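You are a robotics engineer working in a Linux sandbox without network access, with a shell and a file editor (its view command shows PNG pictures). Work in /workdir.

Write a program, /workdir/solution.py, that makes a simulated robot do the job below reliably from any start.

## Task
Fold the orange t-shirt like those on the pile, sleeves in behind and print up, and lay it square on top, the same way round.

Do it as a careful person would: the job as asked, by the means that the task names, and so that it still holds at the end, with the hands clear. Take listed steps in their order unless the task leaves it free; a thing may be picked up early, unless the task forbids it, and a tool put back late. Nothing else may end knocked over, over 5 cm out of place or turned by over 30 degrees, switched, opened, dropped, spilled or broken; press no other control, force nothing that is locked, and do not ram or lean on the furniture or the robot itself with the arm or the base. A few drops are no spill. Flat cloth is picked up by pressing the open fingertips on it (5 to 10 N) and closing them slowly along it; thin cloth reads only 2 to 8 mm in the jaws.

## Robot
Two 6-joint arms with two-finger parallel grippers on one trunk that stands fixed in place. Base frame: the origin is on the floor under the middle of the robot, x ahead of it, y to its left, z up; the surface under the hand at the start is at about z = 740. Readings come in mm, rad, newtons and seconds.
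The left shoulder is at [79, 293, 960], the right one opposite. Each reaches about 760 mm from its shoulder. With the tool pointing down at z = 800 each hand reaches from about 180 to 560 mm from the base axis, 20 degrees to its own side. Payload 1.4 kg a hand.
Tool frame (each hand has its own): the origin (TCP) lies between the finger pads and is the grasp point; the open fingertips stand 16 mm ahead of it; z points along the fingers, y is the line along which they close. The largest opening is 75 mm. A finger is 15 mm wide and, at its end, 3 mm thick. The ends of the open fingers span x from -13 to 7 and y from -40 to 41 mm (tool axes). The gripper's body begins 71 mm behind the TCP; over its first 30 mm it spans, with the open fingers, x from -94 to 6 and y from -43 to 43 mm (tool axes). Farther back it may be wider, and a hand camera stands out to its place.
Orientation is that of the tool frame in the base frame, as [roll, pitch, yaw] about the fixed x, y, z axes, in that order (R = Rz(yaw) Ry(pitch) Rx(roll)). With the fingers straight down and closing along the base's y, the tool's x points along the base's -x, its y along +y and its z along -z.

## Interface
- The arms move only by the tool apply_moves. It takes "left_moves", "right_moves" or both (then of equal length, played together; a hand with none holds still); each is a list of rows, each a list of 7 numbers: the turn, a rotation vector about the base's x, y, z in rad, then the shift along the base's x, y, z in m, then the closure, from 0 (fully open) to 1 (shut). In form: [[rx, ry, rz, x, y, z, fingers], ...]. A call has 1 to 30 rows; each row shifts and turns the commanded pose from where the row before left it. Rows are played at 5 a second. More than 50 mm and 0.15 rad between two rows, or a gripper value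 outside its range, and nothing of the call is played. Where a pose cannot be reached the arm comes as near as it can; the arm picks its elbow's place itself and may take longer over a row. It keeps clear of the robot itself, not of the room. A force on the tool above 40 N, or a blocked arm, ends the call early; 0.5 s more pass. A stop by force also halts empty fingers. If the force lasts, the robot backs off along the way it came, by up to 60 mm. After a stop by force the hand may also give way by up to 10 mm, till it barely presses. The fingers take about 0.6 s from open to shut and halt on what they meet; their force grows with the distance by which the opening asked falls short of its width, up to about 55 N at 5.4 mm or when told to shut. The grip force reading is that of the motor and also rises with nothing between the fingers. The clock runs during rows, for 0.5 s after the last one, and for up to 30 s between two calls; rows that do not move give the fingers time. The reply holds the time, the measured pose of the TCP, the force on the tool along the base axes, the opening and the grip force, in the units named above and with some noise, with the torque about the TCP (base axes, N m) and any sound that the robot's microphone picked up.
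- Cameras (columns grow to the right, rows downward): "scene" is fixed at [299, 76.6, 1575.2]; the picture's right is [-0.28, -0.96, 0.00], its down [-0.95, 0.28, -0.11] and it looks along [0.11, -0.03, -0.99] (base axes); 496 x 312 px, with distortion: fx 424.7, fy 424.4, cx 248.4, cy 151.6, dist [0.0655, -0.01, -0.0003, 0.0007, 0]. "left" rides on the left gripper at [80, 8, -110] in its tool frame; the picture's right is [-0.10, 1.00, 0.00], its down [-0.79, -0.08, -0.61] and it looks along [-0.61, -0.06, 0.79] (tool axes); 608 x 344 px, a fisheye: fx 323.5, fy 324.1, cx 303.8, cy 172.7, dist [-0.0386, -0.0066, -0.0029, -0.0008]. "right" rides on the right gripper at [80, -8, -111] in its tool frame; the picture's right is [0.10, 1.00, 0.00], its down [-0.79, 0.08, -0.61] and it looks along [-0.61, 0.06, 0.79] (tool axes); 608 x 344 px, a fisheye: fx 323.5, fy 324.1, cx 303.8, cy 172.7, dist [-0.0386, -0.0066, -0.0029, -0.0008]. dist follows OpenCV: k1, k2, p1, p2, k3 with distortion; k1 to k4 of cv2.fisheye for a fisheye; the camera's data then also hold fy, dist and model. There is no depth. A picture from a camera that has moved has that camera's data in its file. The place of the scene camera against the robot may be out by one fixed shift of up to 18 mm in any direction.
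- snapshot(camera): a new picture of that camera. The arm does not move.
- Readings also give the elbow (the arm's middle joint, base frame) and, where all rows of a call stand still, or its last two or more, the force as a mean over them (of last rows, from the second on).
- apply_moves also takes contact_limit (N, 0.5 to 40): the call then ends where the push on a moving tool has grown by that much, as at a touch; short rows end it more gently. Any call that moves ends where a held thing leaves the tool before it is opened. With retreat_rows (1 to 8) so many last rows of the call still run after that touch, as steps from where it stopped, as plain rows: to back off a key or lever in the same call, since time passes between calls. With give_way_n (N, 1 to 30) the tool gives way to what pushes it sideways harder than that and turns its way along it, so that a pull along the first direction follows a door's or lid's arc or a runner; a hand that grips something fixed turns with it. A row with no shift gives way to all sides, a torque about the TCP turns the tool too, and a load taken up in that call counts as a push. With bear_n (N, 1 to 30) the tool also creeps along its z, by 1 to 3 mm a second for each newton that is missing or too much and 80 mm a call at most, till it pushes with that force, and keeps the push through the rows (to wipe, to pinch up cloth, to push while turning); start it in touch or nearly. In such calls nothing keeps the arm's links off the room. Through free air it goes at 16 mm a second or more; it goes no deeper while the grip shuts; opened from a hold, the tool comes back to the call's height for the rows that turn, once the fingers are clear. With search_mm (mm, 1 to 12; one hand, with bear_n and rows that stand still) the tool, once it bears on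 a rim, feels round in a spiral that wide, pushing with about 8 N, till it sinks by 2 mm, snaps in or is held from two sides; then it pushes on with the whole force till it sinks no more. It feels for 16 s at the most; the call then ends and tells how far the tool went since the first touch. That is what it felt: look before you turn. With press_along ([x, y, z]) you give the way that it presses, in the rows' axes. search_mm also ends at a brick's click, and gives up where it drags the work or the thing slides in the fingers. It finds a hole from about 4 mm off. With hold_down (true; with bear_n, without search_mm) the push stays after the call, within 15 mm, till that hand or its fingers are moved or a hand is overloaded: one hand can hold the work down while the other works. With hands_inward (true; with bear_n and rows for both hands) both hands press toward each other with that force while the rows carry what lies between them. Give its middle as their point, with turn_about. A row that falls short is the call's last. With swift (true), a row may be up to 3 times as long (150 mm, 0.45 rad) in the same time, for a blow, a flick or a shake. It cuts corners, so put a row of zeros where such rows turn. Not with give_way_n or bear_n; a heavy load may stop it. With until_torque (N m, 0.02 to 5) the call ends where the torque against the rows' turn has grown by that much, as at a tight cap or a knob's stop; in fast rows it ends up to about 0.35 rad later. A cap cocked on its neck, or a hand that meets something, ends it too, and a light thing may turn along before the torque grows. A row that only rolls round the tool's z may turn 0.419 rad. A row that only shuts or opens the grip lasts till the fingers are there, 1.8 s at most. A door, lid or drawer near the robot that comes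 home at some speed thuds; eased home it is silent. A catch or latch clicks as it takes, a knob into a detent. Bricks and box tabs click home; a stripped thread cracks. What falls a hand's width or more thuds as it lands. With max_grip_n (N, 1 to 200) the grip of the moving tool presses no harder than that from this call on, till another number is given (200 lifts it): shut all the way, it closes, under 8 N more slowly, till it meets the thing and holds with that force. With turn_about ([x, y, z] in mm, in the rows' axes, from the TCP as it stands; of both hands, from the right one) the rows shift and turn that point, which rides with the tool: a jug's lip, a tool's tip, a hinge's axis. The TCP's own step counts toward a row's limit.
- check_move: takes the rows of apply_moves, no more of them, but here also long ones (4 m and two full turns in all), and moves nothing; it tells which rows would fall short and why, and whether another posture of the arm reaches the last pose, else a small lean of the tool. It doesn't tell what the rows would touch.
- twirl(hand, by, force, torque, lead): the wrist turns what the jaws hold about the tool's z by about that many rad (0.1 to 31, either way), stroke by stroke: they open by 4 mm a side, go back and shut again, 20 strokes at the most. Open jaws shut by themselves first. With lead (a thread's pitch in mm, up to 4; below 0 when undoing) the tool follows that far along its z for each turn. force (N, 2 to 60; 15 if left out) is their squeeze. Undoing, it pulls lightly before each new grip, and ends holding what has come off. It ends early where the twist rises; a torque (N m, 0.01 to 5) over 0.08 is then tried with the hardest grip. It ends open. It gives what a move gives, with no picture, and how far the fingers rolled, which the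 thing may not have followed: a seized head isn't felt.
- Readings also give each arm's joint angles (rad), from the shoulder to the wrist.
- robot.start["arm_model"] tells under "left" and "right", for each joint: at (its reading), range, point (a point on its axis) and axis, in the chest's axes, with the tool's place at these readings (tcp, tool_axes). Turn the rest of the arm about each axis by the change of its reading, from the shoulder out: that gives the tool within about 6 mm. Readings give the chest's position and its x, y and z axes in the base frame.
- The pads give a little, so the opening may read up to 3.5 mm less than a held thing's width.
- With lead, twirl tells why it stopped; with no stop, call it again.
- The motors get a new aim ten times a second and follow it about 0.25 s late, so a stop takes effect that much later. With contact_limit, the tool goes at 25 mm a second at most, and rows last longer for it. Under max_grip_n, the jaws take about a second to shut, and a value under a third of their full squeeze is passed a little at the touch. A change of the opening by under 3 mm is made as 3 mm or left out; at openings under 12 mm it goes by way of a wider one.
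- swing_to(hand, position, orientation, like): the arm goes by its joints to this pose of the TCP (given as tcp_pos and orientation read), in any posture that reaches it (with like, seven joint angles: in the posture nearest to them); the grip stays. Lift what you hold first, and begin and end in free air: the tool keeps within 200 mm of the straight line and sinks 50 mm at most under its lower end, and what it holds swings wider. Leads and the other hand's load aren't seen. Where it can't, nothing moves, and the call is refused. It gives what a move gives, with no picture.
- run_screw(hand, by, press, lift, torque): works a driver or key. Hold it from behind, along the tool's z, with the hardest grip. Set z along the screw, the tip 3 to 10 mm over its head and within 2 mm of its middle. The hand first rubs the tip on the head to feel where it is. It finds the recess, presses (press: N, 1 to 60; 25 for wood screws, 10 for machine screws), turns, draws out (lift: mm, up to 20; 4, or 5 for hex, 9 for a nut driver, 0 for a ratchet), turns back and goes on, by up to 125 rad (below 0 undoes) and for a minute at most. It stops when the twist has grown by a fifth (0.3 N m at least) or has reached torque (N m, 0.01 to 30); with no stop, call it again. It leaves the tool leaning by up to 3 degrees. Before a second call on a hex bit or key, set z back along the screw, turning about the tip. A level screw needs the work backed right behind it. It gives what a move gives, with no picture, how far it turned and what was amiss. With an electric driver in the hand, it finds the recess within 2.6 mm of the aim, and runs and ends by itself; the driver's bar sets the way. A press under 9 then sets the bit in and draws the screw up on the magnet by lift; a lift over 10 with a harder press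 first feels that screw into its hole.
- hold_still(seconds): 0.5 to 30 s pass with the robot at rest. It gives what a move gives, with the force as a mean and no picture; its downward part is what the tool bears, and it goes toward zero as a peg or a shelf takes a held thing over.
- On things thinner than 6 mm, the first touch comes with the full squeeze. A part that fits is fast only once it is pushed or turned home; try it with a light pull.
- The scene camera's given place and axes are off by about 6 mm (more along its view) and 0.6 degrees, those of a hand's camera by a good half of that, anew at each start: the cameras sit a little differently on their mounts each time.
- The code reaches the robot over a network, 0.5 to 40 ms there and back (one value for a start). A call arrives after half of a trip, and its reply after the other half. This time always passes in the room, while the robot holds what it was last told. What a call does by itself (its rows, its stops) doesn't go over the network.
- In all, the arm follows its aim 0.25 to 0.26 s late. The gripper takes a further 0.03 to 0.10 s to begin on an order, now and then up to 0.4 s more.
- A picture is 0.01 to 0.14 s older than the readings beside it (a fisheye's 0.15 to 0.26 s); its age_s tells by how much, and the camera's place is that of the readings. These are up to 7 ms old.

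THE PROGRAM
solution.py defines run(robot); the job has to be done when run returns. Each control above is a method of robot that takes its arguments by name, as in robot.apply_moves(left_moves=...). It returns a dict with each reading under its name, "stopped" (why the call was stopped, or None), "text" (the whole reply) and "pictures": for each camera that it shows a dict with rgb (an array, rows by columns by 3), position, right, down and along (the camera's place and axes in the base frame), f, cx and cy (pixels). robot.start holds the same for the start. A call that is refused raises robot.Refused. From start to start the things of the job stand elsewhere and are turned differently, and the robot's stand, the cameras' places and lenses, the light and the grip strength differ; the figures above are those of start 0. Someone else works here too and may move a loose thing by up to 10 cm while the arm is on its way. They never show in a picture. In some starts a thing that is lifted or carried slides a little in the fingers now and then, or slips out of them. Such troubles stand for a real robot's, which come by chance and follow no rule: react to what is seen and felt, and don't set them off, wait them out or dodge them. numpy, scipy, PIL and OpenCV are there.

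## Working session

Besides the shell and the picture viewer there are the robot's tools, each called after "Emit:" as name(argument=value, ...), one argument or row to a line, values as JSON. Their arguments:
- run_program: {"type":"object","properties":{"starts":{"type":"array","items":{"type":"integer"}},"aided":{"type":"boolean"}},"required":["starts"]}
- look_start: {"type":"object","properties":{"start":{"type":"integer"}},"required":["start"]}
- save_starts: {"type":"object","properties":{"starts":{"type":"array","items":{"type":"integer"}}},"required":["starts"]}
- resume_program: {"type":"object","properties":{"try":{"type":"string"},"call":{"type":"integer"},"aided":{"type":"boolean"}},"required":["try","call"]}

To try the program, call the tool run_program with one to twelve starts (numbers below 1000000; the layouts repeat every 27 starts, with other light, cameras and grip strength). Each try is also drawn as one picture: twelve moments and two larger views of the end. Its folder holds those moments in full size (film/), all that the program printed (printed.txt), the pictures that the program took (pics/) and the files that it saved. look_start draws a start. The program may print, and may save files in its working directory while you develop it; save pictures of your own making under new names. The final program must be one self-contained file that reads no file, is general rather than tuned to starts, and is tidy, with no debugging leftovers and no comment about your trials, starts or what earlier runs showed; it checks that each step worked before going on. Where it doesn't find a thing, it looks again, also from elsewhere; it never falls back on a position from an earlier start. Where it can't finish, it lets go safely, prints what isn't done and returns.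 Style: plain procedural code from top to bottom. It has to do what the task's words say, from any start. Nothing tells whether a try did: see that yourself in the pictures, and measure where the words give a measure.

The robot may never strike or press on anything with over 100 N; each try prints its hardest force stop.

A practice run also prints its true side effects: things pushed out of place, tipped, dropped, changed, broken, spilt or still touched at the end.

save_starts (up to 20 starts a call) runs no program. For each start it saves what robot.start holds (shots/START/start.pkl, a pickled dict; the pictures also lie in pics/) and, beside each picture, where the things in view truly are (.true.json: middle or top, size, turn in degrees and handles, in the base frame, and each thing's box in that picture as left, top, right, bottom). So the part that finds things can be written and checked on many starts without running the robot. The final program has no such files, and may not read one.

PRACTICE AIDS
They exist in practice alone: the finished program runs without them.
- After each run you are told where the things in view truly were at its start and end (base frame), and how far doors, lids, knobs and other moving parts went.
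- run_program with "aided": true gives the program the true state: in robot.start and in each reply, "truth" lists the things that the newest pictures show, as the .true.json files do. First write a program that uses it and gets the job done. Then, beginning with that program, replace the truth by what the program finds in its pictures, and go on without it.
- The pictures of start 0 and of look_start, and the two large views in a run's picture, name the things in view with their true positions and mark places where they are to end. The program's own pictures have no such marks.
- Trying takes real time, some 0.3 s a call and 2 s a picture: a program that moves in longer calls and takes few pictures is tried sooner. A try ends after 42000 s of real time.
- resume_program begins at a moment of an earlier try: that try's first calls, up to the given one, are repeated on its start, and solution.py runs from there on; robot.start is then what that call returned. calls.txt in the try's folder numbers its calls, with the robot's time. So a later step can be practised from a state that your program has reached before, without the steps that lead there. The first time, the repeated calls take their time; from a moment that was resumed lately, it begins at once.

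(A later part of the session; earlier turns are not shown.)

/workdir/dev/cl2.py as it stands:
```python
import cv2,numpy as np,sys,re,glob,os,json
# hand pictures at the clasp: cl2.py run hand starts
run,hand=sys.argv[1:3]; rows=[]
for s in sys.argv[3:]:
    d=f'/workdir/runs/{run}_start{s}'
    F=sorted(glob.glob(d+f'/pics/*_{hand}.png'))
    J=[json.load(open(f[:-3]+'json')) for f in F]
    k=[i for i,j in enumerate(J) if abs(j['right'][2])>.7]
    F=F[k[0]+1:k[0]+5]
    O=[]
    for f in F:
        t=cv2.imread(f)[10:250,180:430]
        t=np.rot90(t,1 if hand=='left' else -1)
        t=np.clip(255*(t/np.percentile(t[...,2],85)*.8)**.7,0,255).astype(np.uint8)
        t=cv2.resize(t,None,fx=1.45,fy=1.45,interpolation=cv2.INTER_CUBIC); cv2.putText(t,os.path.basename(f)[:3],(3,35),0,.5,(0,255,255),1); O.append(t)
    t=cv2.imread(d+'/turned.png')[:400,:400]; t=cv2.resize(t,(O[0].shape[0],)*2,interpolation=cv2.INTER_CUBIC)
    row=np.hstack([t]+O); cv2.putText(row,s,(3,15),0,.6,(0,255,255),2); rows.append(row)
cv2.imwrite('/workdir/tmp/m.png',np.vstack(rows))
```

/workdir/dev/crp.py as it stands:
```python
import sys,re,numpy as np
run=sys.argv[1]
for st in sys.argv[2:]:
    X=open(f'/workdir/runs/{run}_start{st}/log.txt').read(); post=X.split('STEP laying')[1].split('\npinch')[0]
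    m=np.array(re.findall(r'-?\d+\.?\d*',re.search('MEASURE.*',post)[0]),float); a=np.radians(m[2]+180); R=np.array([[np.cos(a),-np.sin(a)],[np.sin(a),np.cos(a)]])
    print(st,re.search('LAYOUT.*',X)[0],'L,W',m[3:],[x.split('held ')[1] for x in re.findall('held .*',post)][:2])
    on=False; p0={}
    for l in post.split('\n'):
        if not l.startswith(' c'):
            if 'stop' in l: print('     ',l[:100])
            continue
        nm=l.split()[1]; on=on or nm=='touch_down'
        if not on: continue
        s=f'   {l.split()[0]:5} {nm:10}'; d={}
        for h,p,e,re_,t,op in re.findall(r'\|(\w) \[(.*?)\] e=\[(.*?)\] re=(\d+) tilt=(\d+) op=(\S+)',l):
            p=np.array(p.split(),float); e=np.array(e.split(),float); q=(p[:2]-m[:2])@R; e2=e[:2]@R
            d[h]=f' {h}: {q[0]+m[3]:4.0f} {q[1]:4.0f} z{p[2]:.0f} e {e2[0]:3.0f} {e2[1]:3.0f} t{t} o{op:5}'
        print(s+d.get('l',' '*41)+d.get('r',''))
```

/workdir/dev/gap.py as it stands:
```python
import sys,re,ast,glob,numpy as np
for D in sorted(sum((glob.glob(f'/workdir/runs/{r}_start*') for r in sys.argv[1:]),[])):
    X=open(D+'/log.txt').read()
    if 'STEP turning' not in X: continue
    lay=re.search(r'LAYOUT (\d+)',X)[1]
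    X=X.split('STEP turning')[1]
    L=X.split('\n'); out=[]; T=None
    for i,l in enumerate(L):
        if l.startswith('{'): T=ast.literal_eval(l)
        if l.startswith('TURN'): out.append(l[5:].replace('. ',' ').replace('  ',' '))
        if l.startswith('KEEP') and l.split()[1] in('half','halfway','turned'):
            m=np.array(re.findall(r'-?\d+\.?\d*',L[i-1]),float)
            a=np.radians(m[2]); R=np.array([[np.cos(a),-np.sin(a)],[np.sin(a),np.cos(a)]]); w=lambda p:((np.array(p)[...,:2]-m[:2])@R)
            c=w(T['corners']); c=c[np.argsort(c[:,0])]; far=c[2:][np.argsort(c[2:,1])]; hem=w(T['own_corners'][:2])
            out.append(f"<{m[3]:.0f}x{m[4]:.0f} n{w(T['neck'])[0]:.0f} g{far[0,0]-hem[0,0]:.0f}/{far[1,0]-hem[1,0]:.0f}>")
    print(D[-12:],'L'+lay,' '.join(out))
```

View /workdir/tmp/m.png

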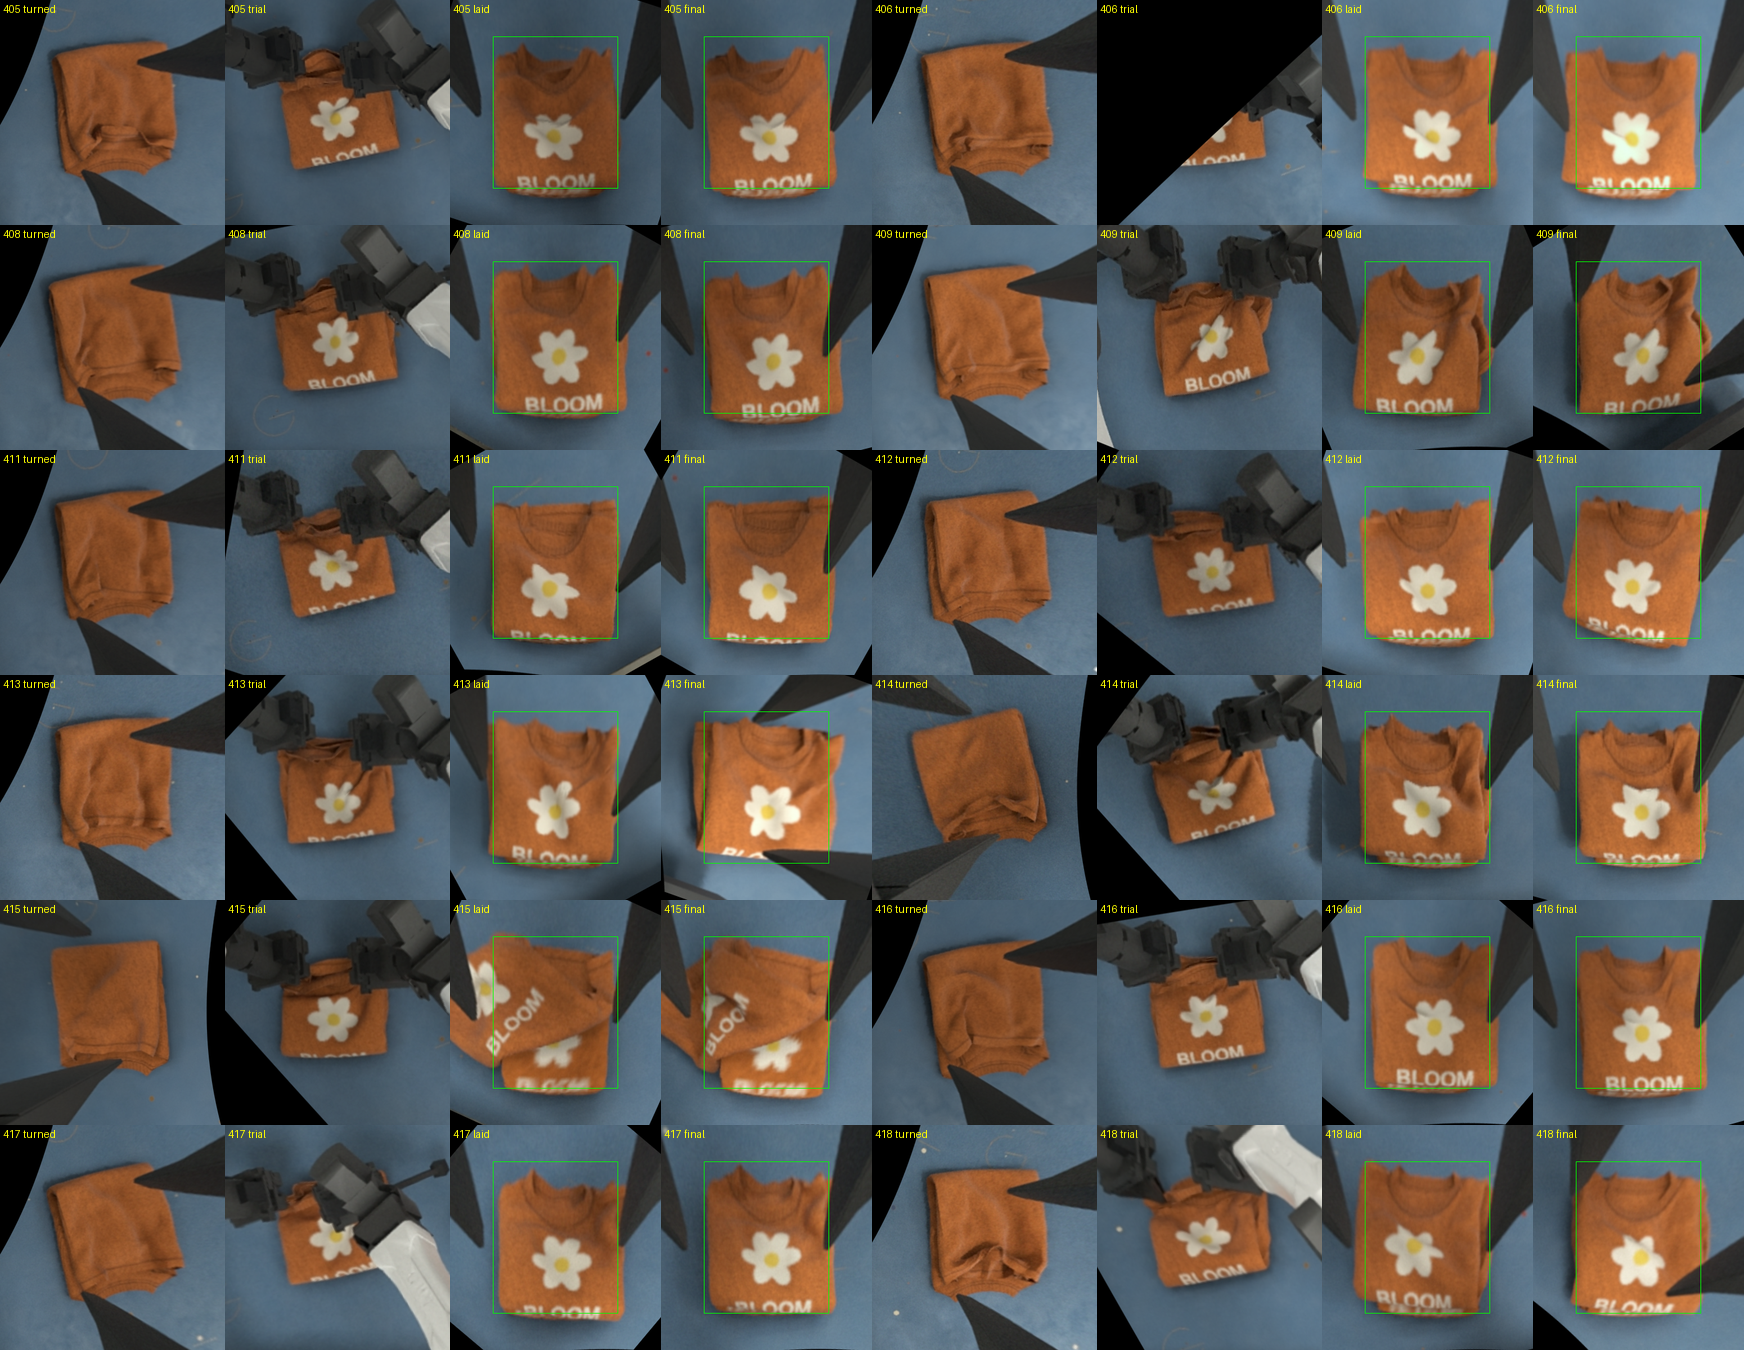

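```bash
cd /workdir/dev; python3 crp.py 045 415 409 405 411 414 417; python3 gap.py 045; sed -n '/KEEP hang/,/RESULT/p' /workdir/runs/045_start415/log.txt | cut -c1-420; cp /workdir/runs/045_start415/seq.png /workdir/tmp/m.png
```

```text
415 LAYOUT 10 4 L,W [217. 185.] ['left [ 59. -26.] 3.8', 'right [62. 25.] 8.0']
   c173  touch_down l:    8   83 z769 e   2  -0 t57 o52.8  r:   -7  -56 z770 e   1   3 t57 o55.1 
   c174  touch_down l:    9   84 z769 e   1  -0 t57 o52.8  r:   -5  -55 z769 e   2   1 t57 o55.1 
   c177  creep      l:   14   83 z769 e  -9  -0 t57 o52.8  r:    2  -48 z769 e  -7   7 t57 o55.1 
   c178  creep      l:   40   83 z779 e  13   2 t58 o52.8  r:   13  -44 z770 e  -3   5 t58 o55.1 
   c179  creep      l:   53   81 z770 e  -1   1 t57 o52.8  r:   27  -46 z770 e   0   1 t58 o55.1 
   c180  creep                                               r:   40  -50 z769 e   0   0 t58 o55.1 
   c183  clasp      l:   68   81 z754 e   6  -1 t59 o3.8   r:   57  -55 z756 e   8  -4 t58 o8.0  
   c186  clasp      l:   71   82 z756 e   3  -0 t59 o13.3 
   c187  clasp      l:   32   80 z756 e   6   1 t60 o13.3 
   c188  clasp      l:   32   78 z773 e  -0  -1 t60 o53.6 
   c189  touch_down l:   34   78 z772 e   2  -0 t62 o53.6 
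   c192  creep      l:   46   79 z772 e  -1   0 t62 o53.6 
   c193  creep      l:   60   79 z772 e   0   0 t61 o53.6 
   c194  creep      l:   73   79 z772 e   0   0 t61 o53.6 
   c195  creep      l:   80   80 z772 e   0   0 t61 o53.6 
   c198  clasp      l:   86   81 z754 e  -3   0 t60 o6.8  
409 LAYOUT 4 4 L,W [226. 186.] ['left [ 61. -27.] 6.8', 'right [60. 23.] 5.0']
   c173  touch_down l:    2   73 z764 e   2  -0 t56 o52.9  r:    1  -54 z774 e   1   3 t56 o54.7 
   c174  touch_down l:    4   73 z765 e   2  -0 t57 o52.9  r:    4  -52 z774 e   2   2 t57 o54.7 
   c177  creep      l:    9   71 z765 e  -8   0 t57 o52.9  r:   11  -44 z773 e  -7   7 t57 o54.4 
   c178  creep      l:   20   70 z765 e  -3  -1 t56 o52.9  r:   22  -42 z774 e  -2   5 t57 o54.4 
   c179  creep      l:   28   71 z766 e  15   1 t57 o52.9  r:   35  -43 z774 e  -1   1 t57 o54.7 
   c180  creep      l:   34   71 z765 e  -9   1 t57 o52.9  r:   50  -48 z774 e   1  -0 t57 o54.7 
   c181  creep      l:   56   69 z773 e   8  -0 t58 o52.9 
   c184  clasp      l:   68   68 z751 e   3  -1 t58 o6.8   r:   65  -54 z761 e   4  -5 t58 o5.0  
405 LAYOUT 0 4 L,W [226. 190.] ['left [ 64. -29.] 8.0', 'right [60. 34.] 7.0']
   c173  touch_down l:   -0   73 z767 e   2   1 t56 o52.8  r:   -2  -77 z764 e  -2  -2 t57 o54.6 
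   c174  touch_down l:    1   74 z767 e   1  -0 t57 o52.8  r:   -0  -77 z761 e   1   1 t58 o54.6 
   c175  touch_down l:    2   73 z767 e   1  -1 t57 o52.8  r:    2  -75 z760 e   3   2 t59 o54.2 
   c178  creep      l:    8   73 z767 e  -8  -0 t57 o52.8  r:    9  -69 z760 e  -7   6 t58 o54.6 
   c179  creep      l:   11   72 z768 e -10   1 t56 o52.8  r:   12  -64 z762 e -10   6 t59 o54.6 
         !! stopped in row 3 (left hand): the force on the tool passed its limit at 40 N (the readings are
   c180  creep      l:   22   72 z767 e  -4   1 t57 o52.8  r:   25  -68 z761 e  -1  -1 t59 o54.6 
   c181  creep      l:   28   72 z768 e  -8   2 t57 o52.8  r:   34  -63 z762 e  -5   8 t60 o54.6 
         !! stopped in row 3 (left hand): the force on the tool passed its limit at 40 N (the readings are
   c182  creep      l:   37   71 z767 e  -4   1 t57 o52.8  r:   42  -72 z761 e  -3   0 t60 o54.6 
   c183  creep      l:   53   68 z768 e   3  -1 t57 o52.8 
   c186  clasp      l:   68   68 z755 e   6  -2 t58 o8.0   r:   57  -67 z748 e   6   6 t62 o7.0  
411 LAYOUT 6 17 L,W [219. 183.] ['left [ 58. -29.] 8.8', 'right [62. 30.] 6.1']
   c193  touch_down l:   -2   66 z767 e   3  -0 t53 o54.1  r:   -7  -66 z760 e  -2  -2 t53 o54.1 
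   c194  touch_down l:    1   66 z767 e   3  -0 t54 o53.7  r:   -5  -66 z757 e   2   1 t54 o54.1 
   c195  touch_down l:    2   65 z766 e   2  -0 t55 o53.7  r:   -3  -62 z757 e   2   3 t55 o54.1 
   c198  creep      l:    8   65 z769 e  -8   1 t55 o54.1  r:    5  -57 z758 e  -6   6 t55 o54.1 
         !! stopped in row 3 (left hand): the force on the tool passed its limit at 40 N (the readings are
   c199  creep      l:   17   64 z767 e  -5   1 t55 o54.1  r:   16  -57 z758 e  -3   2 t56 o54.1 
   c200  creep      l:   34   63 z772 e   3   1 t56 o54.1  r:   30  -55 z758 e  -0   4 t56 o54.1 
   c201  creep      l:   51   62 z768 e   2  -0 t56 o54.1  r:   40  -58 z757 e  -1   4 t56 o54.1 
   c204  clasp      l:   62   63 z753 e   3  -3 t56 o8.8   r:   57  -65 z742 e   8  -2 t57 o6.1  
414 LAYOUT 9 4 L,W [214. 192.] ['left [ 69. -30.] 7.5', 'right [60. 30.] 7.3']
   c172  touch_down l:    4   71 z770 e   2  -0 t57 o53.7  r:   -6  -59 z767 e   3   2 t56 o53.9 
   c173  touch_down l:    7   70 z770 e   3  -2 t58 o53.5  r:   -2  -58 z766 e   3   1 t57 o53.9 
   c176  creep      l:   14   69 z770 e  -5  -1 t57 o53.5  r:    8  -53 z766 e  -3   4 t57 o53.9 
   c177  creep      l:   21   66 z771 e  -8  -1 t57 o53.7  r:   21  -49 z769 e  -2   5 t58 o53.9 
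         !! stopped in row 3 (left hand): the force on the tool passed its limit at 40 N (the readings are
   c178  creep      l:   29   65 z770 e  -6  -1 t57 o53.5  r:   32  -50 z769 e  -2   1 t58 o54.0 
   c179  creep      l:   45   65 z770 e   2  -0 t57 o53.7  r:   45  -50 z767 e  -0   3 t59 o54.0 
   c180  creep      l:   62   63 z776 e   6  -1 t58 o53.7 
   c183  clasp      l:   77   64 z758 e   5  -1 t60 o7.5   r:   58  -52 z755 e   3   0 t60 o7.3  
417 LAYOUT 12 17 L,W [219. 192.] ['left [ 49. -33.] 7.4', 'right [48. 33.] 5.0']
   c165  touch_down l:    0   77 z764 e   2  -0 t53 o53.8  r:   -2  -53 z767 e   0   0 t53 o53.8 
   c166  touch_down l:    2   76 z764 e   2  -1 t54 o53.8  r:   -0  -53 z767 e   2   1 t54 o53.8 
   c169  creep      l:    7   75 z763 e  -9   1 t54 o53.8  r:   10  -47 z767 e  -4   5 t54 o53.8 
   c170  creep      l:   28   72 z769 e   7  -2 t54 o53.9  r:   22  -44 z767 e  -2   4 t54 o53.8 
   c171  creep      l:   40   71 z763 e  -2   0 t54 o53.8  r:   34  -45 z767 e  -2   1 t54 o53.8 
   c172  creep      l:   53   69 z763 e  -1  -1 t54 o53.8  r:   45  -49 z767 e   0   1 t54 o53.8 
   c175  clasp      l:   56   68 z761 e  -7  -6 t54 o38.9  r:   45  -48 z766 e  -9   5 t54 o46.8 
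         !! stopped in row 2 (right hand): the force on the tool passed its limit at 40 N (the readings ar
   c176  clasp      l:   55   69 z760 e   0   0 t54 o7.4   r:   45  -48 z766 e   0   0 t54 o5.0  
045_start405 L0 <213x191 n231 g31/36> [ 61 237  0.] -175 <224x186 n228 g31/35> [122 77  0.] -89 <226x193 n215 g32/34> [ -6 -11  0.] 2 <226x190 n215 g32/33>
045_start406 L1 <204x211 n228 g23/34> [ 78 260  0.] -172 <223x199 n226 g20/31> [119 67  0.] -83 <220x198 n224 g21/31> [ -8 -11  0.] 1 <220x198 n223 g21/31>
045_start408 L3 <217x204 n229 g30/37> [ 55 288  0.] -161 <220x196 n226 g32/37> [134 66  0.] -75 <235x199 n229 g33/35> [4 0 0.] -1 <235x201 n228 g33/35>
045_start409 L4 <208x199 n227 g22/40> [ 94 182  0.] -169 <222x187 n229 g28/40> [126 73  0.] -83 <227x188 n219 g27/38> [-3 -2 0.] 1 <226x186 n219 g27/38>
045_start411 L6 <202x189 n211 g28/13> [ 52 187  0.] -179 <214x182 n213 g28/8> [127 71  0.] -89 <219x182 n220 g28/6> [ -1 -12  0.] 1 <219x183 n219 g28/6>
045_start412 L7 <213x198 n221 g25/27> [ 55 235  0.] -161 <226x192 n221 g22/25> [122 66  0.] -78 <222x199 n222 g24/23> [ -2 -11  0.] 3 <223x198 n222 g24/23>
045_start413 L8 <206x202 n223 g26/35> [ 84 212  0.] -161 <219x191 n226 g29/34> [127 77  0.] -85 <227x188 n219 g28/33> [-1 -8 0.] 5 <226x187 n218 g28/33>
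045_start414 L9 <205x197 n217 g22/24> [ 51 227  0.] 173 <214x190 n215 g20/24> [135 85  0.] 84 <216x192 n212 g21/23> [-6 20 0.] -5 <214x192 n212 g21/23>
045_start415 L10 <211x187 n222 g23/20> [ 47 223  0.] 174 <215x184 n213 g21/20> [127 86  0.] 85 <219x185 n211 g20/26> [ 3 18 0.] 4 <217x185 n209 g21/26>
045_start416 L11 <204x200 n224 g38/47> [ 72 124  0.] -160 <224x189 n225 g40/47> [124 81  0.] -84 <228x187 n227 g39/47> [-6 -2 0.] -1 <227x186 n225 g39/46>
045_start417 L12 <209x187 n215 g18/34> [ 50 209  0.] -156 <216x187 n222 g19/35> [130 69  0.] -76 <221x195 n224 g19/35> [ 7 -15  0.] -5 <219x192 n221 g19/35>
045_start418 L13 <204x202 n221 g21/18> [ 88 344  0.] -180 <211x191 n221 g22/18> [144 66  0.] -83 <218x192 n213 g23/18> [ 1 -6 0.] 5 <222x191 n211 g23/18>
KEEP hang call 221
 c222 lay_down t=264/2942 |l [365 -75 818] e=[ 0 -8  8] re=1 tilt=27 op=6.5 |r [ 435 -184  815] e=[-5 -3  5] re=1 tilt=25 op=7.2
 c223 lay_down t=265/2979 |l [385 -61 808] e=[-2 -3 -2] re=0 tilt=26 op=6.5 |r [ 459 -173  810] e=[-3 -2  0] re=1 tilt=26 op=7.2
{'name': 'orange t-shirt', 'centre': [382.0, -143.0, 798.0], 'corners': [[272.0, -82.0, 788.0], [340.0, -258.0, 802.0], [482.0, -198.0, 799.0], [392.0, -42.0, 805.0]], 'top_z': 846.0, 'own_corners': [[407.0, -78.0, 830.0], [471.0, -176.0, 815.0], [387.0, -105.0, 787.0], [391.0, -172.0, 790.0]], 'lies_open': 0.21, 'neck': [423.0, -126.0, 827.0]}
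TOP {'name': 'folded orange t-shirt', 'centre': [396.0, -130.0, 771.0], 'size': [189.0, 229.0, 21.0], 'yaw': -67.0, 'tilt': 0, 'foot_top_z': [761.0, 782.0]}
 c226 lay_down t=267/3034 |l [428 -33 818] e=[ 0  6 -5] re=1 tilt=25 op=28.5 |r [ 509 -152  824] e=[6 0 1] re=1 tilt=26 op=28.5
 c227 lay_down t=268/3051 |l [426 -35 880] e=[  3   6 -17] re=2 tilt=24 op=28.5 |r [ 495 -155  881] e=[ -4  -1 -16] re=2 tilt=27 op=28.5
 c228 park t=272/3101 |l [280 435 941] e=[ 0 -5 11] re=2 tilt=2 op=74.9 |r [ 283 -436  939] e=[3 4 9] re=1 tilt=1 op=74.9
 c229 look_at t=275/3104 |r [ 259 -194 1013] e=[-4 -2  2] re=1 tilt=3 op=74.9
{'name': 'orange t-shirt', 'centre': [395.0, -54.0, 784.0], 'corners': [[336.0, 124.0, 752.0], [408.0, -202.0, 805.0], [517.0, -172.0, 796.0], [407.0, 109.0, 742.0]], 'top_z': 841.0, 'own_corners': [[463.0, -16.0, 792.0], [498.0, -161.0, 787.0], [379.0, -73.0, 786.0], [425.0, 27.0, 760.0]], 'lies_open': 0.33, 'neck': [430.0, 57.0, 742.0]}
PILE now in seen frame [5. 4.] -1.5 771.0
RESULT corners [[159, 257], [97, -71], [209, -86], [218, 216]] own [[221, 79], [196, -68], [121, 59], [203, 133]] neck [219. 159.] top 841.0
```

View /workdir/tmp/m.png

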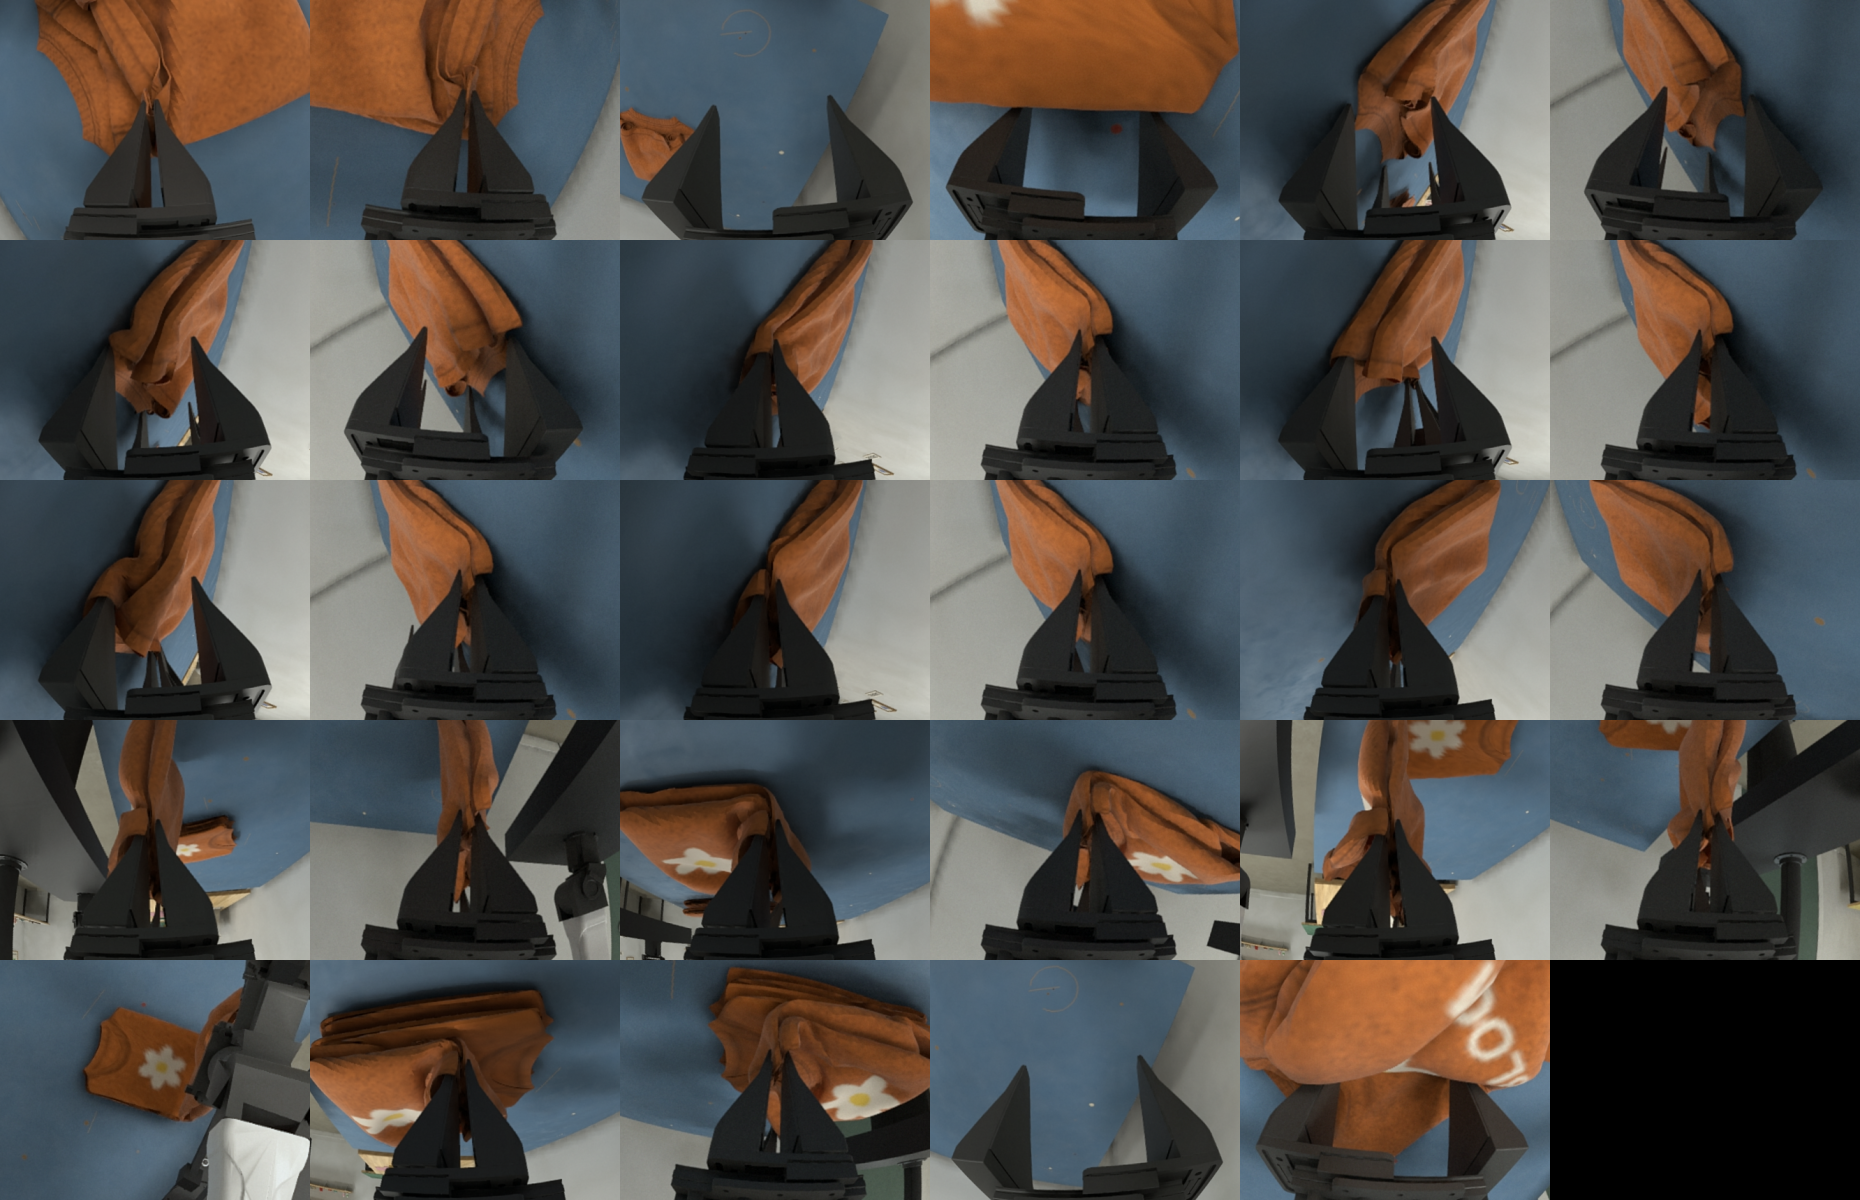

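```bash
cd /workdir/dev; python3 cl2.py 045 right 409 417 414 416; cp /workdir/tmp/m.png /workdir/tmp/m1.png;  python3 cl2.py 045 left 413 409 417 415
```

```text
(no output)
```

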